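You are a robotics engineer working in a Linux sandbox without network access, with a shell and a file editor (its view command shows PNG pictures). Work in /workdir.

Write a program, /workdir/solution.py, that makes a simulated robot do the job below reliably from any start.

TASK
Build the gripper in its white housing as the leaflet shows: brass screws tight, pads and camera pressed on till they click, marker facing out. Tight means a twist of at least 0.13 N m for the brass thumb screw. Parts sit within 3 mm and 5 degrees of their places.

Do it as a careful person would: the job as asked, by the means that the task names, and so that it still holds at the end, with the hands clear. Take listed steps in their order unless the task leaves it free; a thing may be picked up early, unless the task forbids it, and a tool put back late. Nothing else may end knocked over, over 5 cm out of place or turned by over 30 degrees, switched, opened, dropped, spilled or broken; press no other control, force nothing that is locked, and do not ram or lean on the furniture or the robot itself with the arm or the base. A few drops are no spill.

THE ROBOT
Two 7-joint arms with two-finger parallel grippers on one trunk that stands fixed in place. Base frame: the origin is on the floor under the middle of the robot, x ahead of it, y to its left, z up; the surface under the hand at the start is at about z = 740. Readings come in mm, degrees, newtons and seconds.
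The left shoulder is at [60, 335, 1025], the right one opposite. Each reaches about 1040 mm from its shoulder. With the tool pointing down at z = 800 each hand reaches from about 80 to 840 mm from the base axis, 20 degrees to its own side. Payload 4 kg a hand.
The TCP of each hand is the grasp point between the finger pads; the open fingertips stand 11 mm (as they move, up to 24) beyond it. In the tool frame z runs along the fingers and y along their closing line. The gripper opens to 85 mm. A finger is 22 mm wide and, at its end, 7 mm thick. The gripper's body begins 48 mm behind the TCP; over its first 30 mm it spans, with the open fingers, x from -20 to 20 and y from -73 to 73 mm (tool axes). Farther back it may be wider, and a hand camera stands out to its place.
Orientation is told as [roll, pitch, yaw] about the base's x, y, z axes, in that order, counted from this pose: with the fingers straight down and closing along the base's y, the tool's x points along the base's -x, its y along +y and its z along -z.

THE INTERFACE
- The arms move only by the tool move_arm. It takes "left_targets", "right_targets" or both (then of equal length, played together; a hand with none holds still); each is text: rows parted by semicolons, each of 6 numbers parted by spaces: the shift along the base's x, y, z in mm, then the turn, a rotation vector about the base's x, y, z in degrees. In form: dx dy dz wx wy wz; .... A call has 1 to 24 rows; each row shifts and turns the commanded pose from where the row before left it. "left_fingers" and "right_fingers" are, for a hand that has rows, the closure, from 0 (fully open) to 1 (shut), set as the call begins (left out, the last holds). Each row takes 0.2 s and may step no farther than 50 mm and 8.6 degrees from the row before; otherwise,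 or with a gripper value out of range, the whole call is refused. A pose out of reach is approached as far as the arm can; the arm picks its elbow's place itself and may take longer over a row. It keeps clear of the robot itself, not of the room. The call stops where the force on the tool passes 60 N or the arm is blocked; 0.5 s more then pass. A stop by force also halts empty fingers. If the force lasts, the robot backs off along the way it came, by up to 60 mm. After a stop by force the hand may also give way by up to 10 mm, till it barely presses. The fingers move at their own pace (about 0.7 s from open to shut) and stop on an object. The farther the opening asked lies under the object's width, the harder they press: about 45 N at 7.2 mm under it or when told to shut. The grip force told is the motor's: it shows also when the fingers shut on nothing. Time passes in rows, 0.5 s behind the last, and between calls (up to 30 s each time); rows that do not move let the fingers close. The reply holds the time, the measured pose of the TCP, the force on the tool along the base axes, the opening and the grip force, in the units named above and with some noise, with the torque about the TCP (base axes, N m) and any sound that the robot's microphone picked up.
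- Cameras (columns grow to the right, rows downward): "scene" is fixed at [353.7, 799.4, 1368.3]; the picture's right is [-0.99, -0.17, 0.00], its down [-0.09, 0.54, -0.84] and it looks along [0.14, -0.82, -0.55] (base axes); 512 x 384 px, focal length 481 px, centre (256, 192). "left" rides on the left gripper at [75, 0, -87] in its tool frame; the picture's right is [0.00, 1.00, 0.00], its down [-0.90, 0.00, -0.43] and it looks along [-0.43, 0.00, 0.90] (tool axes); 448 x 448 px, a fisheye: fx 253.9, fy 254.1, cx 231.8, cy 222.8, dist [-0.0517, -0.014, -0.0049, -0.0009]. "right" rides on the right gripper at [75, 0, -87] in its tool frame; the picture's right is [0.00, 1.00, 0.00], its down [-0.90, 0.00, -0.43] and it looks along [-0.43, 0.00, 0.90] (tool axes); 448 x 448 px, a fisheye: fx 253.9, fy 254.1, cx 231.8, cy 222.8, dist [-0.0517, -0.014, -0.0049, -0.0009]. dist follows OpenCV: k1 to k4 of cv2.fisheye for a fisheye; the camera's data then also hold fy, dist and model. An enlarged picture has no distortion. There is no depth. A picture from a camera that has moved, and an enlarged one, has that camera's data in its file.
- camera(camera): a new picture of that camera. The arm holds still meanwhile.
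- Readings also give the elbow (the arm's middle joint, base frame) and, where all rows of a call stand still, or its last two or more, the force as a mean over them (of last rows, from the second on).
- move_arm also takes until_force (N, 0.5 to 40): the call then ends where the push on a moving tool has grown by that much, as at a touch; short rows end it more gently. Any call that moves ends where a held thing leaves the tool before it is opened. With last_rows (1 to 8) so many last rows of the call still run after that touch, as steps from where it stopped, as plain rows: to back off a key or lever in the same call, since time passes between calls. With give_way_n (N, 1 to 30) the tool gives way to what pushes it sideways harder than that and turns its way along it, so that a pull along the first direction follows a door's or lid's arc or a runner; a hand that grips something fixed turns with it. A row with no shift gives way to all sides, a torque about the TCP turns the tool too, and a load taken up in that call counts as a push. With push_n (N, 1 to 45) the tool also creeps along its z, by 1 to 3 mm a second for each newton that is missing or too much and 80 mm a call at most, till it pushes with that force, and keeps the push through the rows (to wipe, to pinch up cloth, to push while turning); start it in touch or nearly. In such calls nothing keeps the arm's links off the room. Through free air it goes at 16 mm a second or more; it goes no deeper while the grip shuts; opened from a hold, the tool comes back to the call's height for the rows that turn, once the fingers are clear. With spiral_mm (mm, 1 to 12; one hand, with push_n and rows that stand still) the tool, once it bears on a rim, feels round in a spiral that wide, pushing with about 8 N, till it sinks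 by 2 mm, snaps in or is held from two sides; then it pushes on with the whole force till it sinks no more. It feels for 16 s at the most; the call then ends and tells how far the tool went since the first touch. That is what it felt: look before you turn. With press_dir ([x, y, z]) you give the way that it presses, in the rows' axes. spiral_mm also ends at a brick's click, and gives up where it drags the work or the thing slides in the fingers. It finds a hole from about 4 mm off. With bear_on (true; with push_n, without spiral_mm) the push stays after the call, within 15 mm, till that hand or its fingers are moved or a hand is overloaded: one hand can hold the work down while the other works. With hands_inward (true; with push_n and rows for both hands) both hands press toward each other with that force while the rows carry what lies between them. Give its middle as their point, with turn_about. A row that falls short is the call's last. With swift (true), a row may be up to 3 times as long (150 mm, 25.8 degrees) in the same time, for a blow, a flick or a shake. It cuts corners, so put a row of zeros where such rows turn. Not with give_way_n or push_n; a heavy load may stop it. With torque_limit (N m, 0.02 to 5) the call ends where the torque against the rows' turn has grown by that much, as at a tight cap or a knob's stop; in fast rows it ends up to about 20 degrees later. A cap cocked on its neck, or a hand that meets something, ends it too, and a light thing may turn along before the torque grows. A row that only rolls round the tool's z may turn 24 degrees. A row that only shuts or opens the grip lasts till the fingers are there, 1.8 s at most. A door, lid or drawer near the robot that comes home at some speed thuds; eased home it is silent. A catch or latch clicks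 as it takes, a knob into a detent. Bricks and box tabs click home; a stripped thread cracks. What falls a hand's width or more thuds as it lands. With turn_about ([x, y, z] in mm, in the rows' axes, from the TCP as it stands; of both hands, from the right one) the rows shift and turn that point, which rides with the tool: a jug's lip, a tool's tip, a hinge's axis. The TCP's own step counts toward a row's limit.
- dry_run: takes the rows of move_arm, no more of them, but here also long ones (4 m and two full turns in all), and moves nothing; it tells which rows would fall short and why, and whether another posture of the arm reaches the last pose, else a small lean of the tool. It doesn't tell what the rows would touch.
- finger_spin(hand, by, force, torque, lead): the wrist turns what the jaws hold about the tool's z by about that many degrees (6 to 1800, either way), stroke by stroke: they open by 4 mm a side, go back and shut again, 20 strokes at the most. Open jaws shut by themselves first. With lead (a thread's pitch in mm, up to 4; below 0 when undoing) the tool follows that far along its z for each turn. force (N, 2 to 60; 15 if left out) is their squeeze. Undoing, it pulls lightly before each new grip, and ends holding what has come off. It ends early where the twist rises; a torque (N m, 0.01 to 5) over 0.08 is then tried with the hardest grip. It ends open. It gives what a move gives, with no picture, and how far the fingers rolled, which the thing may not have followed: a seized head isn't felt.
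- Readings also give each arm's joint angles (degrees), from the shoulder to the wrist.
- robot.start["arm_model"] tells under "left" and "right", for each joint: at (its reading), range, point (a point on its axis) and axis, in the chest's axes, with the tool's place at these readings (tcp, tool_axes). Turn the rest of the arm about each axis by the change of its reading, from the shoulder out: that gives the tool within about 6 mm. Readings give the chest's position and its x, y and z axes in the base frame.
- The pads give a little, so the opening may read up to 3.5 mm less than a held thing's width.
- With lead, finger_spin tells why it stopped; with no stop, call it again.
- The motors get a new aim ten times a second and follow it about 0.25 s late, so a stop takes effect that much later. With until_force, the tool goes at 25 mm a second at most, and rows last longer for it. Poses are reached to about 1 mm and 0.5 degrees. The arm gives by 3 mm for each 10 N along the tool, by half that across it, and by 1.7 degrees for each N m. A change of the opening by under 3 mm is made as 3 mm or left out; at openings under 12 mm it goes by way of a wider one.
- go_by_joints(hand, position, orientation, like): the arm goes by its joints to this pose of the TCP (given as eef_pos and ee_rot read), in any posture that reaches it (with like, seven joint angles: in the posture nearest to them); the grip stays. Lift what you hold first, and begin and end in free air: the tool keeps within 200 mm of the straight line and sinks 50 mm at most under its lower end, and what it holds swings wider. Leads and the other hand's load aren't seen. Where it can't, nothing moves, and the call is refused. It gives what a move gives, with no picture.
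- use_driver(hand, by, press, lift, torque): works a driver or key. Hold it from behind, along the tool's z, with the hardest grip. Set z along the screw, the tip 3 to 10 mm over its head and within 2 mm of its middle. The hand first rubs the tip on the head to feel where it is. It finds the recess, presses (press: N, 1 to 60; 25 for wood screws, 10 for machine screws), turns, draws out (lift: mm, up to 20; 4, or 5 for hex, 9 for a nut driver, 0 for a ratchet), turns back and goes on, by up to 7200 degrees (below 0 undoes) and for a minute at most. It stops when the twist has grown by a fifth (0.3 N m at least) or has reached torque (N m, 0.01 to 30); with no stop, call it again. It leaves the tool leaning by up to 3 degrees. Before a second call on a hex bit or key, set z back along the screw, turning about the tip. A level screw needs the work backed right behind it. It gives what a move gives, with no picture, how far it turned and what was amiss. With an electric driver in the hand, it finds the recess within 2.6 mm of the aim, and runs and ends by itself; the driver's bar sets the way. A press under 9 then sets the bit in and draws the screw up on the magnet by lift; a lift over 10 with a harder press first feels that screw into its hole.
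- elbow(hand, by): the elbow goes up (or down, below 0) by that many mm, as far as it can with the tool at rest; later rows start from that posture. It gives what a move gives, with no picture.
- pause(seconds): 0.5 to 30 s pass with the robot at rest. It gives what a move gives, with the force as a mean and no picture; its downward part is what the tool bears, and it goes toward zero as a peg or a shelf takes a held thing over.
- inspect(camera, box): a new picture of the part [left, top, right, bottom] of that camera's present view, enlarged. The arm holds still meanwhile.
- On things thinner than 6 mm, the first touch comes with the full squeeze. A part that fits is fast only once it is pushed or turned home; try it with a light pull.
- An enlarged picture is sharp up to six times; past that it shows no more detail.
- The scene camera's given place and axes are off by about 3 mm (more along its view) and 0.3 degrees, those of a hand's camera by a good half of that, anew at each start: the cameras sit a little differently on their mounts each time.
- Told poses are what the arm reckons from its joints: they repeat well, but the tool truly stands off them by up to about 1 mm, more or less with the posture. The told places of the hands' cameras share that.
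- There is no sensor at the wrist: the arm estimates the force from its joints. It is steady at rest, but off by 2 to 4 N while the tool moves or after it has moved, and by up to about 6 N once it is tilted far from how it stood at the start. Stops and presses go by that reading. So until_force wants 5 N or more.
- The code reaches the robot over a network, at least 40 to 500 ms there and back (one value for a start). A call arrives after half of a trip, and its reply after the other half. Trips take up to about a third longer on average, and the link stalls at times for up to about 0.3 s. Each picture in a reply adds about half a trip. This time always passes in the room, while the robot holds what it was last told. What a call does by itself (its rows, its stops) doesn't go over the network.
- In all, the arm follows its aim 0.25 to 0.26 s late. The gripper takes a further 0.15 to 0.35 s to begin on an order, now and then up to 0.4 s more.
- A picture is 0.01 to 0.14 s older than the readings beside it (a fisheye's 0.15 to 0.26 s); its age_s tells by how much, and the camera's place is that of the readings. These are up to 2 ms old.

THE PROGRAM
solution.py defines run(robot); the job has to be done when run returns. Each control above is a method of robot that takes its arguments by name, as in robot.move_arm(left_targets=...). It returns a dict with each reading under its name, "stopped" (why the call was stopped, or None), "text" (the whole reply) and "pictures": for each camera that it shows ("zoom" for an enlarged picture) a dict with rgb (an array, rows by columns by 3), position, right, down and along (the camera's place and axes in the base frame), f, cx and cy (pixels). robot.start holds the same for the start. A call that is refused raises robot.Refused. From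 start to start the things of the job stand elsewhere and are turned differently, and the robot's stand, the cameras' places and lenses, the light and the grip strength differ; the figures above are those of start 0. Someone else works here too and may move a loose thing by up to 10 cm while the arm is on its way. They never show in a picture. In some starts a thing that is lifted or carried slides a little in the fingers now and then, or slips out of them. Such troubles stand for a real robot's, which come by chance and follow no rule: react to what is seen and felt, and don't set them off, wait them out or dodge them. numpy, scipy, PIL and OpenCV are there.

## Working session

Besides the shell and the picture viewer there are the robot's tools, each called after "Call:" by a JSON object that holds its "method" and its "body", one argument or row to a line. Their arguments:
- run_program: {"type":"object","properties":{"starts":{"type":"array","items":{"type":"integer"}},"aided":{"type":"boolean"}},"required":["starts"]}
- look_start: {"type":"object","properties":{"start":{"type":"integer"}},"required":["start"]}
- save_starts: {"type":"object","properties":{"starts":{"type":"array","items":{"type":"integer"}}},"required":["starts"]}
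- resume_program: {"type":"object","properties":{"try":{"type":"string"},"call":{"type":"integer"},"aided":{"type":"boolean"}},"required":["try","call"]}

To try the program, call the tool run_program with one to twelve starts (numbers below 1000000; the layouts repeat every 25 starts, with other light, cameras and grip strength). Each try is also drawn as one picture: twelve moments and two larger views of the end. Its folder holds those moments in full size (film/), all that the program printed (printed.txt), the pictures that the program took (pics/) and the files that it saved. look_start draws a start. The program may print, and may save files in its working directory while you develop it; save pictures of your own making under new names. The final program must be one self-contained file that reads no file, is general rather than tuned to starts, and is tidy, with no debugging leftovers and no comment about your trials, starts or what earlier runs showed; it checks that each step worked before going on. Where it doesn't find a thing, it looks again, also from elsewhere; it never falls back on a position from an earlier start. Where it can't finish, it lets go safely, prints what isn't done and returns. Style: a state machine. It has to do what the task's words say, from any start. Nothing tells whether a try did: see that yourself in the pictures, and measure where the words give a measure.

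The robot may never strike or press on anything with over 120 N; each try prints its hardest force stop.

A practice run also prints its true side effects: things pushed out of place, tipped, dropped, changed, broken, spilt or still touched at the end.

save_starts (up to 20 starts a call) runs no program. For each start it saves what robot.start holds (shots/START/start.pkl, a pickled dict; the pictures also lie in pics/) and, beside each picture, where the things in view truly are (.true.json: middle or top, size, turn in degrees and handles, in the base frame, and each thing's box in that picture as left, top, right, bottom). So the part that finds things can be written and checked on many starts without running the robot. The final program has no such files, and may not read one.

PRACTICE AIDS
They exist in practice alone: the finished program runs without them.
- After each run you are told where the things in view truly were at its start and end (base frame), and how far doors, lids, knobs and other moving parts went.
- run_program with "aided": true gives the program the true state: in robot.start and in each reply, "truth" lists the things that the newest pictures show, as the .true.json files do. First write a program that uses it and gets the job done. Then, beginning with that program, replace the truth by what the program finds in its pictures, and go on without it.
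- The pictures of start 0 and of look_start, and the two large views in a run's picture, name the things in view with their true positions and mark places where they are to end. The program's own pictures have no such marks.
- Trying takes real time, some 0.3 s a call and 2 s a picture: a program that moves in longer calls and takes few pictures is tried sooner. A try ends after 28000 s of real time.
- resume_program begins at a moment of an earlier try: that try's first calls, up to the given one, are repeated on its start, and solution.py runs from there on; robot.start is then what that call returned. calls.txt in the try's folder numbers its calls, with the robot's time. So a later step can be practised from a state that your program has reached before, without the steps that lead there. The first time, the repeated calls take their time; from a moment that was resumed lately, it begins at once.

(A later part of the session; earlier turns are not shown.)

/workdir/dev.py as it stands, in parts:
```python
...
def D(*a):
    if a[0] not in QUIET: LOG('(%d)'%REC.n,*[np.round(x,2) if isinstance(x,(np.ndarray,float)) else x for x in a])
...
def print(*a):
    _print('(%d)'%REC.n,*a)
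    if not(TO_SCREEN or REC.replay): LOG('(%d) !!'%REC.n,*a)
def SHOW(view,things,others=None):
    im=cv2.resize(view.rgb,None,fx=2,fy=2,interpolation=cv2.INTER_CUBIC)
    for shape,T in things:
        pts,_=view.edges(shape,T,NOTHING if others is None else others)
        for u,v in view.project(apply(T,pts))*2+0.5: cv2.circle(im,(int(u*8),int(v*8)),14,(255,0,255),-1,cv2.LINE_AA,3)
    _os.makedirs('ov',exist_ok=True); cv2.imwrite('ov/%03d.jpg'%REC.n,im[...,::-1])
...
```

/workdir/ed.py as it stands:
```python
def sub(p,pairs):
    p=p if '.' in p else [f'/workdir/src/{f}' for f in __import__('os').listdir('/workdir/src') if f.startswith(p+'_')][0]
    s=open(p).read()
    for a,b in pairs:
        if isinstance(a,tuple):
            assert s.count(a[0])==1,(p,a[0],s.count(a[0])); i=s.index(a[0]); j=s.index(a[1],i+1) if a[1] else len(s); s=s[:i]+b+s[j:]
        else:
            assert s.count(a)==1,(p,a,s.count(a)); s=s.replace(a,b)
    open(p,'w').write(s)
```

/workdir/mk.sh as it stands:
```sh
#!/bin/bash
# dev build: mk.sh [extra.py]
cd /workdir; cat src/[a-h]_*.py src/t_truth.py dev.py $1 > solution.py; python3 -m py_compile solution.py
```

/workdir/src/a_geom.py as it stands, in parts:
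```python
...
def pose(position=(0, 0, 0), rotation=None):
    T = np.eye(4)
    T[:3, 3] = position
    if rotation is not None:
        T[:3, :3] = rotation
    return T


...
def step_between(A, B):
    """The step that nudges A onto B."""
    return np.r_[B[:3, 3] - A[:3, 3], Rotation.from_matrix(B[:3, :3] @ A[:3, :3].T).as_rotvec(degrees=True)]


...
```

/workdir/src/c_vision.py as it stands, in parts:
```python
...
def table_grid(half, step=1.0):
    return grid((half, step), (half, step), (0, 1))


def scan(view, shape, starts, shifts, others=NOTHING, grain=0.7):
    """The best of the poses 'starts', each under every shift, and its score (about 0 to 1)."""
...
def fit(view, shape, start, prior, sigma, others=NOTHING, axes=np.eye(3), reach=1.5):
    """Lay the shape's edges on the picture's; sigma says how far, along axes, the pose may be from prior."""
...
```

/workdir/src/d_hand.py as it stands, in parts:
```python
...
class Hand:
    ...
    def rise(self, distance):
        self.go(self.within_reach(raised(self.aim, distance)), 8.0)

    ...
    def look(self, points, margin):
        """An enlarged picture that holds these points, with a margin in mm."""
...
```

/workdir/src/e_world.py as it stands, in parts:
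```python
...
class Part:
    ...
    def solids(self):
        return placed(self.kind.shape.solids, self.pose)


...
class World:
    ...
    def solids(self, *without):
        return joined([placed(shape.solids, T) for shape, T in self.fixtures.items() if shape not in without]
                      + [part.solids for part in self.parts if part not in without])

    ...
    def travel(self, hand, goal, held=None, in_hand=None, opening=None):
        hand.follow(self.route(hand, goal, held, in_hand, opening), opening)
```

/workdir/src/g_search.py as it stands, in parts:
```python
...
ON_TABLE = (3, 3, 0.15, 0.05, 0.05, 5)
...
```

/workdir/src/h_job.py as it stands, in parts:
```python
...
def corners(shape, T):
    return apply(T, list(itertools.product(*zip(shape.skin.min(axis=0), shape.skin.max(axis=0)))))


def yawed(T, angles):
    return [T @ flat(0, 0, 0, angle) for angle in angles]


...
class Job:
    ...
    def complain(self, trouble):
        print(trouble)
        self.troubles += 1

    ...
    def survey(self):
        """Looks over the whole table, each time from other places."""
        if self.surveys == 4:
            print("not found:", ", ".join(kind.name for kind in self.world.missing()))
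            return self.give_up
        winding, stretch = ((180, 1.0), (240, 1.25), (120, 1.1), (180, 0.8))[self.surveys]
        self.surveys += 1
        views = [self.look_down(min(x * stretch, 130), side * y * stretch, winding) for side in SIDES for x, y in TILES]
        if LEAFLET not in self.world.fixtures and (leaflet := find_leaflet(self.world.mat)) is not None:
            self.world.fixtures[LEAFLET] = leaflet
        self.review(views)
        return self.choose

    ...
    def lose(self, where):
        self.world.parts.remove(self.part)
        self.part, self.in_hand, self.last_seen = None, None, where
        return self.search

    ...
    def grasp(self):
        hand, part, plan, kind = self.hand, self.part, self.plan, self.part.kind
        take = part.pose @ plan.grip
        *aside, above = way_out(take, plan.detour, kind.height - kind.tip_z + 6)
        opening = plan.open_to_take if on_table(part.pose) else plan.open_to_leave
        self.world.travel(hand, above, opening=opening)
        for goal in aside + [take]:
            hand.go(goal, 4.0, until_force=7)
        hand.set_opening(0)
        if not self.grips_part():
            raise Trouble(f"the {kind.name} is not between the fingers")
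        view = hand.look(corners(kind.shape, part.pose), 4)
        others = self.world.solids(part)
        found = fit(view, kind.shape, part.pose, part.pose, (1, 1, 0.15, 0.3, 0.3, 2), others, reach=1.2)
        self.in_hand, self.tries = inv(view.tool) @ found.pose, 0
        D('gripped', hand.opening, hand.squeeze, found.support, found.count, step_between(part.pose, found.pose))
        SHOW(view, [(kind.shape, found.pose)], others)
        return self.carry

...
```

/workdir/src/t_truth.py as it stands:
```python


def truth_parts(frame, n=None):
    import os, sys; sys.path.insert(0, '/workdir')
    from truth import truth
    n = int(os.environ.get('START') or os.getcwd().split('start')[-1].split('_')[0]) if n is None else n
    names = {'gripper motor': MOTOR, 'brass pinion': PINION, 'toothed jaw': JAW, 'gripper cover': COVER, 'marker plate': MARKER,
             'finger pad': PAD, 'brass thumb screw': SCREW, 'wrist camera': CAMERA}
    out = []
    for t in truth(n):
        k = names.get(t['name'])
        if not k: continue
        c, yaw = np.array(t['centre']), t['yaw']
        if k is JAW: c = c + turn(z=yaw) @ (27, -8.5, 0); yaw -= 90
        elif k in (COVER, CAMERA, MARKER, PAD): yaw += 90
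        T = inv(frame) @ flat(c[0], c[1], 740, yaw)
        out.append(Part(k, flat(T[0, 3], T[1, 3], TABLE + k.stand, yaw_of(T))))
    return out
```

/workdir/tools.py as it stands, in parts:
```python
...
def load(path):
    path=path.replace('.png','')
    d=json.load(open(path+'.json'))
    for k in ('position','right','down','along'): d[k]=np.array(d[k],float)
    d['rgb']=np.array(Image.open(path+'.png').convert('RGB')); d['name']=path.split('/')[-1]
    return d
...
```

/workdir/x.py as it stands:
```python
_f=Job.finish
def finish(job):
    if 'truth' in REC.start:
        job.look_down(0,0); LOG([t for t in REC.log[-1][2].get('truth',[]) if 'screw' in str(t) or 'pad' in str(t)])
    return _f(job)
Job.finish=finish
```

View /workdir/start0/pics/000_scene.png

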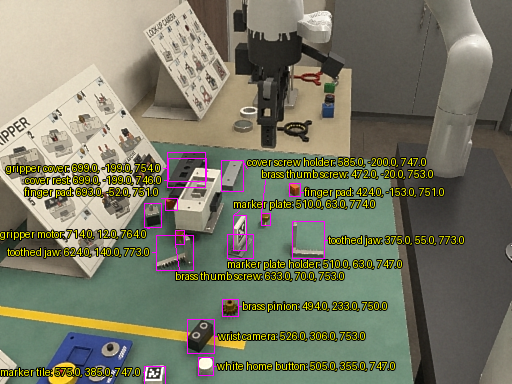

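```bash
cd /workdir && cut -c1-260 runs/022_start2/log.txt | head -120; cat runs/022_start2/printed.txt | head -30
```

```text
(23) mount [ 1.4   0.83 -2.09  0.05 -0.07 -0.1 ] rms 0.18 housing [614.95 -20.05 818.34] 0.12 0.12
(42) mount [ 1.58  0.08  3.99 -0.06 -0.01 -0.08] rms 0.17 housing [615.41 -19.86 818.32] 0.19 0.14
(80) leaflet 1.0 [176.   48.  -78.5] -4.0
(80) world mot -88,158 | pin -234,59 | jaw 117,-100 | jaw 39,163 | cov 90,-216 | scr 99,69 | scr -104,-37 | pad -116,-104 | pad -73,-269 | cam -82,19 | mar -111,91 missing []
(80) plan motor left 0.82 -0.0 [  0.    0.  -42.5] 0.0 lean 0.0
(83) close look 1.01 0.54 157 0.88 [-0.11 -0.46  0.25]
(88) gripped 8.0 31.4 0.59 87 [-0.07 -0.43 -0.04 -0.41 -0.52 -0.01]
(92) in hand 0.43 84 [ 0.67 -1.9 ] free 0.8 [-1.21  0.19  0.77 -0.01 -1.11 -0.06]
(93) anchor 0.67 162 [-0.31 -0.21 -0.04]
(96) lowered [-0.11 -0.04  0.17 -0.08  0.15  0.06] [ 0.8 -0.2  2.1]
(102) seated 1.1 0.72 111 [-0.12 -0.05  1.34]
(102) plan pinion left 0.1 -0.0 [  0.    0.  -10.5] 0.0 lean 0.0
(105) close look 1.04 0.98 120 1.0 [-0.3   0.03 -2.47]
(111) gripped 14.8 31.8 0.72 54 [-0.09  0.37 -0.02  0.07  0.08 -1.8 ]
(115) in hand 0.8 55 [-3.22 -0.47] free 0.8 [-0.05  0.03  3.1   0.03 -0.35  0.36]
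(118) anchor 0.77 64 [-0.2  -0.15  0.83]
(121) lowered [ 0.31  0.05 -0.45 -0.19  0.01 -0.04] [1.6 0.4 0.2]
(127) seated 0.8 0.68 116 [ 0.34 -0.12 -3.98]
(127) plan jaw left 0.88 -0.0 [  0.  -36.  -10.5] 180.0 lean 3.5
(130) close look 1.1 0.9 163 1.0 [-0.59 -0.37 -0.25]
(135) gripped 8.0 31.9 0.92 160 [-0.06 -0.21 -0.04  0.13  0.13  0.15]
(139) in hand 0.58 158 [0.83 0.08] free 0.9 [-2.68 -0.09  3.74 -0.03 -2.65 -0.06]
(142) anchor 0.75 117 [-0.61 -0.36 -0.11]
(145) lowered [-0.03 -0.67 -0.51  0.06 -0.02  0.12] [ 1.6 -0.1  1.2]
(151) seated 0.92 0.62 188 [-0.19 -0.8  -0.4 ]
(151) plan jaw right 2.64 0.0 [  0.   36.  -10.5] 0.0 lean 0.0
(155) close look 1.1 0.95 186 0.99 [ 0.02  0.03 -0.01]
(160) gripped 8.0 31.6 0.91 158 [-0.36 -0.23 -0.15  0.22 -0.    0.02]
(165) in hand 0.88 159 [-0.38 -0.09] free 0.91 [-0.03  0.09  0.08 -0.03 -0.29  0.13]
(166) anchor 0.79 118 [ 0.07 -0.5  -0.01]
(169) lowered [-0.51  0.42 -0.41 -0.08  0.03  0.19] [0.1 0.9 1.6]
(175) seated 1.01 0.75 185 [-0.42 -0.2  -0.08]
(175) plan cover right 0.69 -0.0 [0. 0. 0.] 180.0 lean 0.0
(178) close look 0.97 0.98 243 0.93 [-0.58  0.37 -0.04]
(183) gripped 58.1 31.5 0.91 192 [ 0.08 -0.35 -0.02  0.09  0.07  0.01]
(187) in hand 0.89 192 [-0.05  0.02] free 0.9 [ 0.08 -0.03  0.02 -0.04  0.06 -0.01]
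(188) anchor 0.36 14 [-0.84 -0.85 -0.11]
(190) lowered [ 0.44  0.12  0.61 -0.07 -0.17  0.05] [ 0.1  1.1 -0.1]
(196) seated 0.98 0.82 200 [0.07 0.35 0.01]
(196) plan screw left 0.08 -0.0 [ 0. 72. -1.] -30.0 lean 0.0
(200) close look 1.05 0.58 78 1.0 [-0.6  -0.31 -3.95]
(204) !! the screw is not between the fingers
(208) plan screw left 0.07 -0.0 [ 0. 72. -1.] -30.0 lean 0.0
(211) close look 0.08 0.0 80 0.0 [-1.   5.5 -6. ]
(211) !! the screw is not where it was
(218) world scr 99,69 | pad -116,-104 | pad -73,-269 | cam -82,19 | mar -111,91 | scr -72,-78 (off 52) missing []
(218) plan screw left 0.11 -0.0 [ 0. 72. -1.] -60.0 lean 0.0
(222) close look 0.89 0.3 81 1.0 [  4.15  -4.24 -17.33]
(222) plan screw right 0.11 -0.0 [  0. -72.  -1.] 15.0 lean 0.0
(226) close look 0.89 0.24 82 1.0 [ 0.62  1.53 -2.64]
(230) !! the screw is not between the fingers
(234) plan screw right 0.12 -0.0 [  0. -72.  -1.] 15.0 lean 0.0
(237) close look 0.87 0.35 81 1.0 [  1.32   0.18 -10.72]
(241) !! the screw is not between the fingers
(245) plan screw right 0.11 -0.0 [  0. -72.  -1.] 0.0 lean 0.0
(248) close look 0.76 0.26 78 0.92 [ 0.06 -0.53  5.7 ]
(248) !! the screw is not where it was
(254) world scr 99,69 | pad -116,-104 | pad -73,-269 | cam -82,19 | mar -111,91 missing ['screw']
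(257) world scr 99,69 | pad -116,-104 | pad -73,-269 | cam -82,19 | mar -111,91 missing ['screw']
(260) world scr 99,69 | pad -116,-104 | pad -73,-269 | cam -82,19 | mar -111,91 missing ['screw']
(263) world scr 99,69 | pad -116,-104 | pad -73,-269 | cam -82,19 | mar -111,91 missing ['screw']
(263) plan screw left 1.16 0.0 [ 0. 72. -1.] -60.0 lean 3.5
(267) close look 1.05 0.53 78 1.0 [-0.04 -0.21  4.62]
(272) gripped 17.9 31.5 0.53 68 [-0.25  0.25 -0.03  0.12 -0.21  0.27]
(276) in hand 0.42 67 [ 0.06 -0.  ] free 0.64 [ 0.17 -0.04 -1.66  0.02 -3.34  0.  ]
(277) anchor 0.65 68 [0.48 0.37 0.21]
(280) lowered [-0.19 -0.56  0.3   0.13 -0.12 -0.16] [ 0.4 -0.4  1.4]
(286) seated 1.06 0.35 80 [ 0.12 -0.01 -6.2 ]
   [335] finger {'hand': 'right', 'by': 40, 'force': 60, 'torque': 0.14} [614.6, 52.9, 853.3] [0.5, 2.0, -0.6] 27.7 fingers rolled: 2.0 | strokes: 2 | stopped: the twist at the wrist rose to the torque asked for
(335) strokes 17.5 17.9 17.9 17.9 17.9 17.9 17.5 17.5 17.9 17.9 17.9 17.9 17.9 17.9 17.5 17.5 17.9 17.9 17.9 17.9 17.9 17.9 [-0.13  0.94 -0.43]
(340) anchor 0.72 76 [ 0.34  0.54 -0.09]
(341) screw down 0.97 -4.28
(379) world pad -116,-104 | pad -73,-269 | cam -82,19 | mar -111,91 missing ['screw']
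(417) world pad -116,-104 | pad -73,-269 | cam -82,19 | mar -111,91 missing ['screw']
(455) world pad -116,-104 | pad -73,-269 | cam -82,19 | mar -111,91 missing ['screw']
(455) !! not found: screw
(455) !! not done: screw, pad, pad, camera, marker plate
[{'name': 'finger pad', 'centre': [499.0, -125.0, 751.0], 'size': [15.0, 23.0, 22.0], 'yaw': 85.0, 'tilt': 0, 'foot_top_z': [740.0, 762.0]}, {'name': 'finger pad', 'centre': [542.0, -290.0, 751.0], 'size': [15.0, 23.0, 22.0], 'yaw': 17.0, 'tilt': 0, 'foot_top_
(464) !! real 754 s, cpu 88 s
(204) the screw is not between the fingers
(211) the screw is not where it was
(230) the screw is not between the fingers
(241) the screw is not between the fingers
(248) the screw is not where it was
(455) not found: screw
(455) not done: screw, pad, pad, camera, marker plate
(464) real 754 s, cpu 88 s
```

```bash
cd /workdir && python3 - <<'E'
import pickle,numpy as np
S,L,b=pickle.load(open('runs/022_start2/rec.pkl','rb'))
for n in range(197,212):
    nm,k,r=L[n-1]
    t=[(x['centre'],x.get('tilt')) for x in r.get('truth',[]) if 'screw' in x['name'] and 'thumb' in x['name']]
    print(n,nm,r.get('clock'),r.get('left_eef_pos'),list(r.get('pictures',{})),t)
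print(L[-1][2]['clock'])
E
grep -n '!!' runs/021_start*/log.txt | cut -c1-200 | head -20; cat runs/021_start0/printed.txt | cut -c1-200 | head -80
```

```text
197 move_arm 368.5 [379.7, 469.9, 1060.5] [] [([511.0, -58.0, 753.0], 0), ([714.0, 50.0, 753.0], 0)]
198 move_arm 373.5 [483.7, -36.7, 827.3] [] [([511.0, -58.0, 753.0], 0), ([714.0, 50.0, 753.0], 0)]
199 pause 374.8 [483.6, -36.6, 827.8] [] [([511.0, -58.0, 753.0], 0), ([714.0, 50.0, 753.0], 0)]
200 inspect None None ['zoom'] [([511.0, -58.0, 753.0], 0), ([714.0, 50.0, 753.0], 0)]
201 move_arm 377.1 [510.1, -58.9, 797.5] [] [([541.0, -96.0, 747.0], 65), ([714.0, 50.0, 753.0], 0)]
202 move_arm 378.9 [510.6, -58.4, 777.5] [] [([541.0, -96.0, 747.0], 65), ([714.0, 50.0, 753.0], 0)]
203 move_arm 380.4 [510.4, -58.3, 777.3] [] [([541.0, -96.0, 747.0], 65), ([714.0, 50.0, 753.0], 0)]
204 pause 381.6 [510.4, -58.3, 777.3] [] [([541.0, -96.0, 747.0], 65), ([714.0, 50.0, 753.0], 0)]
205 pause 382.9 [510.4, -58.3, 777.3] [] [([541.0, -96.0, 747.0], 65), ([714.0, 50.0, 753.0], 0)]
206 move_arm 384.4 [510.4, -58.3, 777.3] [] [([541.0, -96.0, 747.0], 65), ([714.0, 50.0, 753.0], 0)]
207 pause 385.7 [510.4, -58.3, 777.3] [] [([541.0, -96.0, 747.0], 65), ([714.0, 50.0, 753.0], 0)]
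208 move_arm 387.5 [510.3, -58.1, 817.8] [] [([541.0, -96.0, 747.0], 65), ([714.0, 50.0, 753.0], 0)]
209 move_arm 389.7 [485.0, -34.4, 828.3] [] [([541.0, -96.0, 747.0], 65), ([714.0, 50.0, 753.0], 0)]
210 pause 391.0 [485.0, -34.4, 828.1] [] [([541.0, -96.0, 747.0], 65), ([714.0, 50.0, 753.0], 0)]
211 inspect None None ['zoom'] [([541.0, -96.0, 747.0], 65), ([714.0, 50.0, 753.0], 0)]
947.1
(23) mount [ 2.19  1.18 -1.05  0.11  0.13 -0.14] rms 0.18 housing [614.38 -20.36 817.67] 0.09 0.12
(42) mount [-1.96 -0.64  4.22 -0.13 -0.03 -0.14] rms 0.23 housing [615.61 -20.24 818.57] 0.19 0.14
(80) leaflet 1.0 [146.    8.  -78.5] -1.0
(80) world mot 98,31 | pin -121,254 | jaw -17,148 | jaw -212,70 | cov 83,-179 | scr -143,0 | scr 19,90 | pad 77,-32 | pad -192,-132 | cam -88,327 | mar -105,83 missing []
(80) plan motor right 2.91 0.0 [  0.    0.  -42.5] 90.0 lean 7.0
(84) close look 1.03 0.53 150 0.86 [ 0.49 -0.2   0.08]
(89) gripped 8.0 44.7 0.38 85 [-0.17  0.28 -0.24  0.33  0.16 -1.21]
(93) in hand 0.69 0.91 89 [-0.77  0.07  1.39  0.   -0.31 -1.05]
the motor has slid in the fingers
(96) anchor 0.65 146 [-0.03  0.01  0.02]
(98) lowered [-0.1   0.03 -1.59  0.12 -0.02 -0.12] [-0.7 -1.2  2.3]
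(104) seated 1.1 0.76 112 [ 0.55  0.51  0.11  0.2  -0.81  0.07]
(104) plan pinion left 0.11 -0.0 [  0.    0.  -10.5] -30.0 lean 0.0
(108) close look 0.91 0.92 120 0.83 [-0.63 -0.02  5.21]
(113) gripped 16.0 44.6 0.92 59 [-0.38  0.04 -0.06 -0.14 -0.13 -0.07]
(117) in hand 0.78 0.87 60 [-0.7  -0.02  0.53 -0.05 -0.9  -0.04]
(118) anchor 0.75 67 [-0.17  0.5   0.04]
(120) lowered [ 0.15  0.33 -0.45  0.06 -0.08 -0.19] [-2.4  2.8  5.2]
(126) seated 0.85 0.78 116 [-0.18  0.83 -1.43 -0.13  0.09 -0.06]
(126) plan jaw left 0.2 -0.0 [  0.   36.  -10.5] 0.0 lean 0.0
(129) close look 1.08 0.95 161 1.0 [-0.26  0.69 -0.11]
(134) gripped 8.0 44.8 0.95 112 [ 0.17  0.02  0.05 -0.21  0.02 -0.12]
(138) in hand 0.9 0.91 112 [-0.18 -0.23 -0.03  0.33  0.1  -0.18]
(139) anchor 0.7 113 [-0.36  0.3   0.06]
(141) lowered [-0.18 -0.13 -0.07 -0.2  -0.05  0.1 ] [-0.2  2.8  6.2]
(145) made up [-0.55  0.    3.04 -0.14 -0.05  0.15]
(149) seated 0.98 0.88 142 [-1.1   0.35 -0.19  0.12 -0.2   0.7 ]
(149) plan jaw left 0.73 -0.0 [  0.  -36.  -10.5] 180.0 lean 3.5
(152) close look 1.1 0.94 155 1.0 [-0.49  0.86 -0.18]
(157) gripped 8.0 44.9 0.96 160 [-0.19 -0.23 -0.01  0.01  0.07  0.03]
(161) in hand 0.92 0.94 160 [ 0.06  0.12  0.33 -0.3   0.38 -0.15]
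(162) anchor 0.71 119 [-0.52 -0.33 -0.2 ]
(164) lowered [ 0.11  0.63 -0.27  0.02  0.1   0.34] [-0.1 -0.2  3. ]
(170) seated 0.94 0.76 188 [-0.29 -0.1   0.07 -0.11 -0.64 -0.06]
(170) plan cover right 0.7 -0.0 [0. 0. 0.] 0.0 lean 0.0
(174) close look 0.96 0.93 243 0.98 [-0.33  0.2  -0.03]
(179) gripped 58.0 44.4 0.93 195 [-0.45 -0.4   0.02  0.07  0.07  0.12]
(183) in hand 0.92 0.92 195 [ 0.04 -0.03 -0.04  0.04  0.01  0.01]
(184) anchor 0.43 23 [-0.92 -0.06  0.3 ]
(186) lowered [-0.37  0.4   9.83 -0.11  0.08 -0.06] [ 0.4 -0.6  0.2]
   [187] move_a {'push_n': 10, 'press_dir': [0, 0, -1], 'spiral_mm': 3} [614.7, -19.6, 837.8] [0.3, -0.7, 0.1] 58.0 the right tool went since the first touch: [0.2, 0.0, -9.9] | stopped in row 4 (righ
(187) felt [ 0.28  0.61  0.13 -0.11  0.18  0.04] [ 0.3 -0.7  0.1]
(193) seated 0.95 0.78 199 [ 0.16  0.58  0.12  0.03  0.09 -0.01]
(193) plan screw right 0.09 -0.0 [  0. -72.  -1.] 15.0 lean 0.0
(196) close look 1.04 0.66 80 1.0 [ 0.15 -0.18 12.16]
(201) gripped 18.1 44.6 0.39 70 [-0.32 -0.22  0.16 -0.76  0.54 -1.88]
(205) in hand 0.56 0.67 67 [-0.93  0.01 -0.75  0.45 -4.02  0.09]
(206) anchor 0.59 69 [ 0.35  0.21 -0.03]
(208) lowered [-0.26  0.15 -0.86 -0.19 -0.04  0.06] [-3.  -1.6  3. ]
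(214) seated 1.06 0.6 81 [ 0.16  0.6   2.25 -0.25  1.    9.96]
   [262] finger {'hand': 'right', 'by': 40, 'force': 60, 'torque': 0.14} [614.3, -91.8, 853.2] [1.1, 0.4, -1.5] 26.4 fingers rolled: 1.0 | strokes: 2 | stopped: the twist at the wrist rose to the torq
(262) strokes 17.7 17.7 17.7 18.1 18.1 18.1 18.1 18.1 17.7 17.7 18.1 18.1 18.1 18.1 18.1 18.1 17.7 17.7 17.7 18.1 18.1 18.1 [-0.37  0.12  0.02]
(267) screw down 1.04 -5.0
(267) plan screw left 10.35 -12.0 [ 0. 72. -1.] 75.0 lean 14.0
(271) close look 1.1 0.32 62 1.0 [-0.74  0.76  5.84]
(277) gripped 18.1 45.3 0.0 0 [0. 0. 0. 0. 0. 0.]
(282) in hand 0.39 0.68 60 [ 1.41  0.02 -3.22 -0.23 -2.94 -0.16]
the screw has slid in the fingers
(285) anchor 0.71 52 [0.11 0.39 0.15]
(287) lowered [ 0.52 -0.69  3.36 -0.39 -0.34 -0.02] [-1.1  1.9  1.8]
   [288] move_a {'push_n': 10, 'press_dir': [0, 0, -1], 'spiral_mm': 3} [605.2, 57.4, 856.1] [0.2, 1.3, -0.7] 18.1 the left tool went since the first touch: [-0.3, 0.2, -0.3] | stopped in row 4 (left 
(288) felt [ 0.76 -0.8   3.28 -0.81 -1.25 -0.29] [ 0.2  1.3 -0.7]
insert: the screw does not go in
(293) in hand 0.55 0.69 61 [-0.87  0.05 -0.56 -0.07 -3.39 -0.05]
the screw has slid in the fingers
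(296) anchor 0.67 45 [0.05 0.56 0.  ]
(298) lowered [ 0.05 -0.65  4.11 -0.04  0.04 -0.15] [-0.3  0.4  2.3]
   [299] move_a {'push_n': 10, 'press_dir': [0, 0, -1], 'spiral_mm': 3} [604.1, 58.1, 855.7] [0.5, -0.2, 3.1] 18.1 the left tool went since the first touch: [-0.3, 0.2, -0.3] | stopped in row 4 (left 
(299) felt [ 0.47 -0.85  4.07 -0.85 -1.34 -0.25] [ 0.5 -0.2  3.1]
insert: the screw does not go in
(304) in hand 0.38 0.58 60 [-0.94 -0.24 -0.44  0.28 -3.51  0.28]
the screw has slid in the fingers
(307) anchor 0.67 43 [0.26 0.35 0.1 ]
(309) lowered [ 0.14 -0.09  4.19 -0.07 -0.17  0.01] [0.4 1.5 2.1]
   [310] move_a {'push_n': 10, 'press_dir': [0, 0, -1], 'spiral_mm': 3} [603.3, 58.8, 855.2] [1.1, 0.4, 2.9] 18.1 the left tool went since the first touch: [-0.2, 0.1, -0.2] | stopped in row 4 (left h
(310) felt [ 0.38 -0.12  4.23 -0.49 -1.08  0.05] [1.1 0.4 2.9]
insert: the screw does not go in
(315) in hand 0.37 0.5 54 [-2.22 -0.03 -1.13  0.18 -6.26  0.23]
the screw has slid in the fingers
(318) anchor 0.74 42 [0.16 0.44 0.07]grep: runs/021_start*/log.txt: No such file or directory
```

```bash
cd /workdir && python3 - <<'E'
from ed import sub
sub('h',[
("""        self.world.travel(hand, above, opening=opening)
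        for goal in aside + [take]:
""","""        self.world.travel(hand, above, opening=opening)
        view = hand.look(corners(kind.shape, part.pose), 14)
        others = self.world.solids(part)
        score, T = scan(view, kind.shape, yawed(part.pose, range(-9, 10, 3)), table_grid(6, 0.5), others, grain=0.4)
        found = fit(view, kind.shape, T, T, ON_TABLE, others, reach=1.0)
        D('last look', score, found.support, found.count, found.colour, step_between(part.pose, found.pose)[[0, 1, 5]])
        SHOW(view, [(kind.shape, found.pose)], others)
        if found.count > 30 and score < 0.6:
            hand.rise(30)
            self.complain(f"the {kind.name} has been moved")
            return self.lose(part.pose[:3, 3])
        for goal in aside + [take]:
"""),
("if self.surveys == 4:","if self.surveys == 2:"),
])
E
./mk.sh x.py
```

```text
(no output)
```

Call:
{"method": "run_program", "body": {
  "starts": [3,4,5,6,7,8],
  "aided": true
}}

```text
start 3: the program ran to its end; ended at 947 s after 529 calls; force stops 0; side effects: none; picture: runs/023_start3/film.png
truly, at the start (base frame, mm): gripper motor middle [562.0, 122.0, 764.0], turned -36.0 degrees; brass pinion middle [736.0, 61.0, 750.0], turned 138.0 degrees; toothed jaw middle [631.0, 135.0, 773.0], turned -168.0 degrees; toothed jaw middle [718.0, -20.0, 773.0], turned 72.0 degrees; gripper cover middle [691.0, -190.0, 754.0], turned -71.0 degrees; marker plate middle [479.0, 132.0, 774.0], turned -89.0 degrees; finger pad middle [391.0, -199.0, 751.0], turned 44.0 degrees; finger pad middle [541.0, -175.0, 751.0], turned -81.0 degrees; brass thumb screw middle [551.0, 220.0, 753.0], turned -83.0 degrees; brass thumb screw middle [526.0, 4.0, 753.0], turned -112.0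 degrees; wrist camera middle [735.0, 146.0, 753.0], turned -136.0 degrees; marker plate holder middle [479.0, 132.0, 747.0], turned -89.0 degrees; cover screw holder middle [585.0, -150.0, 747.0], turned -90.0 degrees; white home button middle [505.0, 405.0, 747.0], turned -90.0 degrees; cover rest middle [691.0, -190.0, 746.0], turned -71.0 degrees; black grip button middle [505.0, 465.0, 747.0], turned -90.0 degrees
truly, at the end (base frame, mm): gripper motor middle [615.0, 30.0, 800.0], turned -90.0 degrees; brass pinion middle [615.0, 30.0, 818.0], turned 147.0 degrees; toothed jaw middle [624.0, 21.0, 841.0], turned -90.0 degrees; toothed jaw middle [607.0, 40.0, 841.0], turned 90.0 degrees; gripper cover middle [615.0, 30.0, 821.0], turned 90.0 degrees; marker plate middle [579.0, 30.0, 814.0], turned -90.0 degrees; finger pad middle [615.0, 67.0, 867.0], turned 90.0 degrees; finger pad middle [615.0, -6.0, 867.0], turned -90.0 degrees; brass thumb screw middle [615.0, 102.0, 826.0], turned -170.0 degrees; brass thumb screw middle [615.0, -42.0, 826.0], turned -178.0 degrees; wrist camera middle [659.0, 30.0, 819.0], turned -90.0 degrees; blue camera body middle [367.0, -560.0, 761.0], turned -80.0 degrees; black ring light middle [469.0, -437.0, 747.0], turned -90.0 degrees; black grip button middle [505.0, 465.0, 747.0], turned -90.0 degrees; green run button middle [505.0, 525.0, 747.0], turned -90.0 degrees; white home button middle [505.0, 405.0, 747.0], turned -90.0 degrees
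(115) the left hand stopped: stopped in row 6 (left hand): the held thing left the tool; the commanded pose is now the measured one
(529) real 857 s, cpu 76 s

start 4: the program ran to its end; ended at 1097 s after 553 calls; force stops 0; side effects: none; picture: runs/023_start4/film.png
truly, at the start (base frame, mm): gripper motor middle [513.0, -242.0, 764.0], turned 85.0 degrees; brass pinion middle [586.0, 17.0, 750.0], turned 7.0 degrees; toothed jaw middle [612.0, 150.0, 773.0], turned -2.0 degrees; toothed jaw middle [462.0, 63.0, 773.0], turned -37.0 degrees; gripper cover middle [741.0, -296.0, 754.0], turned -96.0 degrees; marker plate middle [489.0, -158.0, 774.0], turned -57.0 degrees; finger pad middle [395.0, -182.0, 751.0], turned -147.0 degrees; finger pad middle [573.0, -158.0, 751.0], turned -9.0 degrees; brass thumb screw middle [770.0, -117.0, 753.0], turned 131.0 degrees; brass thumb screw middle [465.0, -328.0, 753.0], turned 115.0 degrees; wrist camera middle [726.0, 143.0, 753.0], turned 65.0 degrees; white home button middle [555.0, 255.0, 747.0], turned -90.0 degrees; marker plate holder middle [489.0, -158.0, 747.0], turned -57.0 degrees; cover screw holder middle [635.0, -300.0, 747.0], turned -90.0 degrees; black grip button middle [555.0, 315.0, 747.0], turned -90.0 degrees; marker tile middle [625.0, 285.0, 747.0], turned -78.0 degrees
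truly, at the end (base frame, mm): gripper motor middle [665.0, -119.0, 800.0], turned -180.0 degrees; brass pinion middle [665.0, -119.0, 818.0], turned 2.0 degrees; toothed jaw middle [657.0, -111.0, 841.0], turned 90.0 degrees; toothed jaw middle [674.0, -127.0, 841.0], turned -90.0 degrees; gripper cover middle [665.0, -120.0, 821.0], turned -90.0 degrees; marker plate middle [629.0, -120.0, 814.0], turned -90.0 degrees; finger pad middle [665.0, -84.0, 867.0], turned -90.0 degrees; finger pad middle [665.0, -154.0, 867.0], turned -90.0 degrees; brass thumb screw middle [665.0, -192.0, 826.0], turned 101.0 degrees; brass thumb screw middle [665.0, -48.0, 826.0], turned 137.0 degrees; wrist camera middle [709.0, -120.0, 819.0], turned 90.0 degrees; black ring light middle [520.0, -587.0, 747.0], turned -90.0 degrees; green run button middle [555.0, 375.0, 747.0], turned -90.0 degrees; blue camera body middle [417.0, -710.0, 761.0], turned -80.0 degrees; black grip button middle [555.0, 315.0, 747.0], turned -90.0 degrees; red stop mushroom middle [625.0, 365.0, 754.0], turned -90.0 degrees
(177) the jaw sits badly
(553) real 945 s, cpu 73 s

start 5: the program ran to its end; ended at 1039 s after 575 calls; force stops 0; side effects: none; picture: runs/023_start5/film.png
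truly, at the start (base frame, mm): gripper motor middle [739.0, 111.0, 764.0], turned -4.0 degrees; brass pinion middle [524.0, 20.0, 750.0], turned -39.0 degrees; toothed jaw middle [725.0, 343.0, 773.0], turned -73.0 degrees; toothed jaw middle [422.0, 342.0, 773.0], turned 73.0 degrees; gripper cover middle [684.0, -79.0, 754.0], turned -97.0 degrees; marker plate middle [443.0, 99.0, 774.0], turned -73.0 degrees; finger pad middle [549.0, 278.0, 751.0], turned 128.0 degrees; finger pad middle [395.0, 2.0, 751.0], turned 81.0 degrees; brass thumb screw middle [402.0, -99.0, 753.0], turned -136.0 degrees; brass thumb screw middle [724.0, 48.0, 753.0], turned 23.0 degrees; wrist camera middle [676.0, 219.0, 753.0], turned 138.0 degrees; marker plate holder middle [443.0, 99.0, 747.0], turned -73.0 degrees; white home button middle [505.0, 505.0, 747.0], turned -90.0 degrees; cover screw holder middle [585.0, -50.0, 747.0], turned -90.0 degrees; black ring light middle [469.0, -337.0, 747.0], turned -90.0 degrees; marker tile middle [575.0, 535.0, 747.0], turned -78.0 degrees
truly, at the end (base frame, mm): gripper motor middle [615.0, 130.0, 800.0], turned -90.0 degrees; brass pinion middle [615.0, 130.0, 818.0], turned -29.0 degrees; toothed jaw middle [623.0, 122.0, 841.0], turned -91.0 degrees; toothed jaw middle [607.0, 139.0, 841.0], turned 90.0 degrees; gripper cover middle [615.0, 130.0, 821.0], turned -90.0 degrees; marker plate middle [578.0, 130.0, 814.0], turned -90.0 degrees; finger pad middle [615.0, 95.0, 867.0], turned 89.0 degrees; finger pad middle [616.0, 166.0, 867.0], turned 90.0 degrees; brass thumb screw middle [615.0, 58.0, 826.0], turned -168.0 degrees; brass thumb screw middle [615.0, 202.0, 826.0], turned -14.0 degrees; wrist camera middle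 [659.0, 130.0, 819.0], turned 90.0 degrees; blue camera body middle [367.0, -460.0, 761.0], turned -80.0 degrees; camera lens middle [365.0, -533.0, 758.0], turned -90.0 degrees; white home button middle [505.0, 505.0, 747.0], turned -90.0 degrees; red lens filter middle [365.0, -600.0, 746.0], turned -90.0 degrees; black grip button middle [505.0, 565.0, 747.0], turned -90.0 degrees
(399) the pad is not where it was
(549) the marker plate does not go in
(575) real 958 s, cpu 72 s

start 6: the program ran to its end; ended at 966 s after 519 calls; force stops 0; side effects: none; picture: runs/023_start6/film.png
truly, at the start (base frame, mm): gripper motor middle [468.0, -121.0, 764.0], turned 50.0 degrees; brass pinion middle [505.0, -33.0, 750.0], turned 96.0 degrees; toothed jaw middle [393.0, 62.0, 773.0], turned -85.0 degrees; toothed jaw middle [712.0, 152.0, 773.0], turned -120.0 degrees; gripper cover middle [679.0, -165.0, 754.0], turned -95.0 degrees; marker plate middle [504.0, 80.0, 774.0], turned -81.0 degrees; finger pad middle [624.0, 131.0, 751.0], turned 142.0 degrees; finger pad middle [475.0, -235.0, 751.0], turned 22.0 degrees; brass thumb screw middle [757.0, -48.0, 753.0], turned 74.0 degrees; brass thumb screw middle [749.0, -200.0, 753.0], turned 104.0 degrees; wrist camera middle [697.0, 242.0, 753.0], turned 112.0 degrees; marker plate holder middle [504.0, 80.0, 747.0], turned -81.0 degrees; white home button middle [505.0, 405.0, 747.0], turned -90.0 degrees; marker tile middle [575.0, 435.0, 747.0], turned -78.0 degrees; black grip button middle [505.0, 465.0, 747.0], turned -90.0 degrees; cover screw holder middle [585.0, -150.0, 747.0], turned -90.0 degrees
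truly, at the end (base frame, mm): gripper motor middle [615.0, 31.0, 800.0], turned 90.0 degrees; brass pinion middle [615.0, 30.0, 818.0], turned 96.0 degrees; toothed jaw middle [607.0, 38.0, 841.0], turned 90.0 degrees; toothed jaw middle [624.0, 22.0, 841.0], turned -90.0 degrees; gripper cover middle [615.0, 31.0, 821.0], turned -90.0 degrees; marker plate middle [579.0, 31.0, 814.0], turned -91.0 degrees; finger pad middle [615.0, 65.0, 867.0], turned -90.0 degrees; finger pad middle [615.0, -5.0, 867.0], turned 90.0 degrees; brass thumb screw middle [615.0, 102.0, 826.0], turned 102.0 degrees; brass thumb screw middle [615.0, -42.0, 826.0], turned 109.0 degrees; wrist camera middle [659.0, 30.0, 819.0], turned 90.0 degrees; blue camera body middle [367.0, -560.0, 761.0], turned -80.0 degrees; black ring light middle [470.0, -437.0, 747.0], turned -90.0 degrees; black grip button middle [505.0, 465.0, 747.0], turned -90.0 degrees; green run button middle [505.0, 525.0, 747.0], turned -90.0 degrees; white home button middle [505.0, 405.0, 747.0], turned -90.0 degrees
(519) real 908 s, cpu 72 s

start 7: the program ran to its end; ended at 5263 s after 1762 calls; force stops 0; side effects: none; picture: runs/023_start7/film.png
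truly, at the start (base frame, mm): gripper motor middle [691.0, 102.0, 764.0], turned 80.0 degrees; brass pinion middle [708.0, -61.0, 750.0], turned 146.0 degrees; toothed jaw middle [559.0, 191.0, 773.0], turned 171.0 degrees; toothed jaw middle [479.0, 161.0, 773.0], turned 106.0 degrees; gripper cover middle [679.0, -194.0, 754.0], turned -83.0 degrees; marker plate middle [535.0, 4.0, 774.0], turned -93.0 degrees; finger pad middle [462.0, -26.0, 751.0], turned 65.0 degrees; finger pad middle [388.0, -66.0, 751.0], turned 65.0 degrees; brass thumb screw middle [480.0, -275.0, 753.0], turned 178.0 degrees; brass thumb screw middle [415.0, -272.0, 753.0], turned -13.0 degrees; wrist camera middle [673.0, 194.0, 753.0], turned 69.0 degrees; cover screw holder middle [585.0, -200.0, 747.0], turned -90.0 degrees; white home button middle [505.0, 355.0, 747.0], turned -90.0 degrees; cover rest middle [679.0, -194.0, 746.0], turned -83.0 degrees; marker tile middle [575.0, 385.0, 747.0], turned -78.0 degrees; black grip button middle [505.0, 415.0, 747.0], turned -90.0 degrees
truly, at the end (base frame, mm): gripper motor middle [615.0, -20.0, 800.0], turned 0.0 degrees; brass pinion middle [614.0, -20.0, 818.0], turned -178.0 degrees; toothed jaw middle [623.0, -28.0, 841.0], turned -91.0 degrees; toothed jaw middle [606.0, -12.0, 841.0], turned 90.0 degrees; gripper cover middle [615.0, -19.0, 821.0], turned -90.0 degrees; marker plate middle [535.0, 4.0, 774.0], turned -93.0 degrees; finger pad middle [462.0, -26.0, 751.0], turned 65.0 degrees; finger pad middle [388.0, -66.0, 751.0], turned 65.0 degrees; brass thumb screw middle [615.0, -92.0, 826.0], turned -169.0 degrees; brass thumb screw middle [615.0, 52.0, 826.0], turned -51.0 degrees; wrist camera middle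 [673.0, 194.0, 753.0], turned 69.0 degrees; black ring light middle [470.0, -487.0, 747.0], turned -90.0 degrees; blue camera body middle [367.0, -610.0, 761.0], turned -80.0 degrees; green run button middle [505.0, 475.0, 747.0], turned -90.0 degrees; black grip button middle [505.0, 415.0, 747.0], turned -90.0 degrees; white home button middle [505.0, 355.0, 747.0], turned -90.0 degrees
(198) the cover does not go in
(207) the cover does not go in
(378) the screw is not all the way down
(437) the screw is not all the way down
(496) the screw is not all the way down
(555) the screw is not all the way down
(614) the screw is not all the way down
(673) the screw is not all the way down
(732) the screw is not all the way down
(791) the screw is not all the way down
(850) the screw is not all the way down
(918) the screw is not all the way down
(977) the screw is not all the way down
(1036) the screw is not all the way down
(1095) the screw is not all the way down
(1154) the screw is not all the way down
(1222) the screw is not all the way down
(1281) the screw is not all the way down
(1340) the screw is not all the way down
(1399) the screw is not all the way down
(1458) the screw is not all the way down
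(1517) the screw is not all the way down
(1576) the screw is not all the way down
(1635) the screw is not all the way down
(1694) the screw is not all the way down
(1753) the screw is not all the way down
(1753) not done: screw, pad, pad, camera, marker plate
(1762) real 4448 s, cpu 81 s

start 8: the program ran to its end; ended at 1016 s after 513 calls; force stops 0; side effects: none; picture: runs/023_start8/film.png
truly, at the start (base frame, mm): gripper motor middle [512.0, -69.0, 764.0], turned 86.0 degrees; brass pinion middle [527.0, 13.0, 750.0], turned 54.0 degrees; toothed jaw middle [818.0, 323.0, 773.0], turned 134.0 degrees; toothed jaw middle [368.0, 182.0, 773.0], turned -146.0 degrees; gripper cover middle [687.0, -166.0, 754.0], turned -88.0 degrees; marker plate middle [493.0, 122.0, 774.0], turned -97.0 degrees; finger pad middle [706.0, 1.0, 751.0], turned -158.0 degrees; finger pad middle [465.0, -23.0, 751.0], turned 129.0 degrees; brass thumb screw middle [569.0, 137.0, 753.0], turned 67.0 degrees; brass thumb screw middle [495.0, -189.0, 753.0], turned -70.0 degrees; wrist camera middle [597.0, 227.0, 753.0], turned -71.0 degrees; white home button middle [505.0, 405.0, 747.0], turned -90.0 degrees; black grip button middle [505.0, 465.0, 747.0], turned -90.0 degrees; marker tile middle [575.0, 435.0, 747.0], turned -78.0 degrees; marker plate holder middle [493.0, 122.0, 747.0], turned -97.0 degrees; cover screw holder middle [585.0, -150.0, 747.0], turned -90.0 degrees
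truly, at the end (base frame, mm): gripper motor middle [615.0, 30.0, 800.0], turned -180.0 degrees; brass pinion middle [615.0, 30.0, 818.0], turned 61.0 degrees; toothed jaw middle [606.0, 38.0, 841.0], turned 90.0 degrees; toothed jaw middle [624.0, 21.0, 841.0], turned -90.0 degrees; gripper cover middle [615.0, 30.0, 821.0], turned -90.0 degrees; marker plate middle [578.0, 30.0, 814.0], turned -91.0 degrees; finger pad middle [615.0, 65.0, 867.0], turned 90.0 degrees; finger pad middle [615.0, -6.0, 867.0], turned 90.0 degrees; brass thumb screw middle [615.0, 102.0, 826.0], turned -2.0 degrees; brass thumb screw middle [615.0, -42.0, 826.0], turned -76.0 degrees; wrist camera middle [659.0, 30.0, 819.0], turned -90.0 degrees; blue camera body middle [367.0, -560.0, 761.0], turned -80.0 degrees; black ring light middle [469.0, -437.0, 747.0], turned -90.0 degrees; black grip button middle [505.0, 465.0, 747.0], turned -90.0 degrees; green run button middle [505.0, 525.0, 747.0], turned -90.0 degrees; white home button middle [505.0, 405.0, 747.0], turned -90.0 degrees
(513) real 922 s, cpu 70 s
```

```bash
cd /workdir && cat > tr.py <<'E'
"""tr.py run name from to : truth of a thing over calls"""
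import pickle,sys,numpy as np
S,L,b=pickle.load(open(f'runs/{sys.argv[1]}/rec.pkl','rb'))
for n in range(int(sys.argv[3]),int(sys.argv[4])+1):
    nm,k,r=L[n-1-b]
    h='left' if ('left_targets' in k or k.get('hand')=='left' or k.get('camera')=='left') else 'right' if nm!='pause' else h if 'h' in dir() else 'left'
    t=[(x['centre'],x.get('yaw'),x.get('tilt')) for x in r.get('truth',[]) if x['name'].endswith(sys.argv[2])]
    heard=[l for l in r['text'].split('\n') if 'heard' in l or 'stopped' in l]
    print(n,nm[:5],r.get('clock'),h[0],r.get(h+'_eef_pos'),r.get(h+'_force'),r.get(h+'_opening'),t,' '.join(heard)[:110])
E
python3 tr.py 023_start3 pinion 105 135; awk -F'[()]' '$2>=100 && $2<=140' runs/023_start3/log.txt | cut -c1-220
```

```text
105 pause 185.2 l [706.4, 83.7, 826.6] [0.7, -2.0, -0.8] 27.1 [([736.0, 61.0, 750.0], 138.0, 0)] 
106 inspe None l None None None [([736.0, 61.0, 750.0], 138.0, 0)] 
107 move_ 186.5 l [734.1, 61.2, 793.8] [-0.2, -1.7, -1.6] 26.9 [([736.0, 61.0, 750.0], 138.0, 0)] 
108 pause 187.6 l [733.9, 61.8, 793.1] [-0.2, -1.9, -1.2] 26.9 [([736.0, 61.0, 750.0], 138.0, 0)] 
109 inspe None l None None None [([736.0, 61.0, 750.0], 138.0, 0)] 
110 move_ 189.4 l [734.0, 61.7, 776.8] [0.3, -0.4, 0.1] 26.9 [([736.0, 61.0, 750.0], 138.0, 0)] 
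111 move_ 190.6 l [734.1, 61.9, 776.9] [0.4, -0.1, 0.4] 16.1 [([736.0, 61.0, 751.0], 138.0, 0)] 
112 pause 191.7 l [734.1, 61.9, 776.9] [0.3, 0.0, 0.5] 16.1 [([736.0, 61.0, 751.0], 138.0, 0)] 
113 inspe None l None None None [([736.0, 61.0, 751.0], 138.0, 0)] 
114 move_ 193.3 l [734.1, 61.7, 801.6] [-1.1, -1.3, -1.1] 16.1 [([736.0, 61.0, 775.0], 138.0, 0)] 
115 move_ 194.9 l [733.6, 61.6, 880.2] [0.6, 0.1, -0.9] 0.0 [([737.0, 61.0, 750.0], 126.0, 0)] heard: thud stopped in row 6 (left hand): the held thing left the tool; the commanded pose is now the measured
116 pause 196.0 l [733.6, 61.7, 880.0] [0.5, 0.1, -1.0] 0.0 [([737.0, 61.0, 750.0], 126.0, 0)] 
117 move_ 197.4 l [733.5, 61.7, 910.4] [1.7, -0.8, -1.3] 0.0 [([737.0, 61.0, 750.0], 126.0, 0)] 
118 move_ 199.0 l [684.9, 79.8, 966.7] [0.0, -0.6, -0.6] 85.2 [([737.0, 61.0, 750.0], 126.0, 0)] 
119 pause 200.1 l [685.1, 79.5, 966.2] [0.1, -0.6, -0.7] 85.2 [([737.0, 61.0, 750.0], 126.0, 0)] 
120 inspe None l None None None [([737.0, 61.0, 750.0], 126.0, 0)] 
121 move_ 202.7 l [617.6, 77.1, 967.1] [-0.6, 0.3, 0.0] 85.2 [([737.0, 61.0, 750.0], 126.0, 0)] 
122 pause 203.8 l [617.6, 76.9, 967.0] [-0.4, 0.4, -0.3] 85.2 [([737.0, 61.0, 750.0], 126.0, 0)] 
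123 inspe None l None None None [([737.0, 61.0, 750.0], 126.0, 0)] 
124 move_ 208.8 l [709.4, 86.5, 828.3] [-0.4, -0.9, 0.4] 26.9 [([737.0, 61.0, 750.0], 126.0, 0)] 
125 pause 209.9 l [708.9, 86.5, 827.9] [-0.5, -0.7, -0.6] 26.9 [([737.0, 61.0, 750.0], 126.0, 0)] 
126 inspe None l None None None [([737.0, 61.0, 750.0], 126.0, 0)] 
127 move_ 211.1 l [734.2, 62.0, 794.1] [-1.0, -0.4, -1.7] 26.9 [([737.0, 61.0, 750.0], 126.0, 0)] 
128 pause 212.2 l [734.3, 62.7, 794.1] [-0.7, -0.4, -1.6] 26.9 [([737.0, 61.0, 750.0], 126.0, 0)] 
129 inspe None l None None None [([737.0, 61.0, 750.0], 126.0, 0)] 
130 move_ 214.0 l [734.6, 62.4, 777.0] [0.7, 0.1, -0.3] 26.9 [([737.0, 61.0, 750.0], 126.0, 0)] 
131 move_ 215.4 l [734.7, 62.1, 777.5] [0.2, -0.8, -0.5] 14.9 [([737.0, 61.0, 751.0], 116.0, 0)] 
132 pause 216.5 l [734.7, 62.3, 777.5] [0.2, -0.8, -0.5] 14.9 [([737.0, 61.0, 751.0], 116.0, 0)] 
133 inspe None l None None None [([737.0, 61.0, 751.0], 116.0, 0)] 
134 move_ 218.2 l [734.9, 63.3, 801.5] [0.9, -0.8, -1.5] 14.9 [([737.0, 62.0, 775.0], 116.0, 0)] 
135 move_ 221.3 l [613.7, 31.7, 881.1] [0.1, -1.1, -0.2] 14.9 [([616.0, 32.0, 854.0], 145.0, 0)] 
(103) seated 1.11 0.6 124 [ 0.01 -0.26  0.15]
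(103) plan pinion left 1.78 0.0 [  0.    0.  -10.5] 30.0 lean 7.0
(106) close look 1.04 0.95 120 1.0 [ 0.19 -0.71 -3.5 ]
(109) last look 1.02 0.99 106 0.82 [-0.2   0.07 -0.04]
(113) gripped 16.1 29.5 0.95 66 [-0.42  0.21 -0.13 -0.04 -0.11 -0.16]
(115) !! the left hand stopped: stopped in row 6 (left hand): the held thing left the tool; the commanded pose is now the measured one
(123) world jaw 120,-27 | jaw -12,107 | cov 75,-219 | scr -64,190 | scr -89,-25 | pad -225,-229 | pad -75,-205 | cam 120,116 | mar -136,103 | pin 121,31 missing []
(123) plan pinion left 1.78 0.0 [  0.    0.  -10.5] 30.0 lean 7.0
(126) close look 1.04 0.96 120 1.0 [ 0.04 -0.47  4.09]
(129) last look 1.01 0.96 106 0.83 [ 0.    0.02 -0.04]
(133) gripped 14.9 28.8 0.8 54 [-0.23 -0.08 -0.1  -0.3  -0.11 -4.13]
(137) in hand 0.75 53 [ 0.01 -0.29] free 0.75 [-0.06 -0.03 -0.05  0.06 -0.26  0.43]
(138) anchor 0.59 64 [-0.25 -0.39 -0.08]
```

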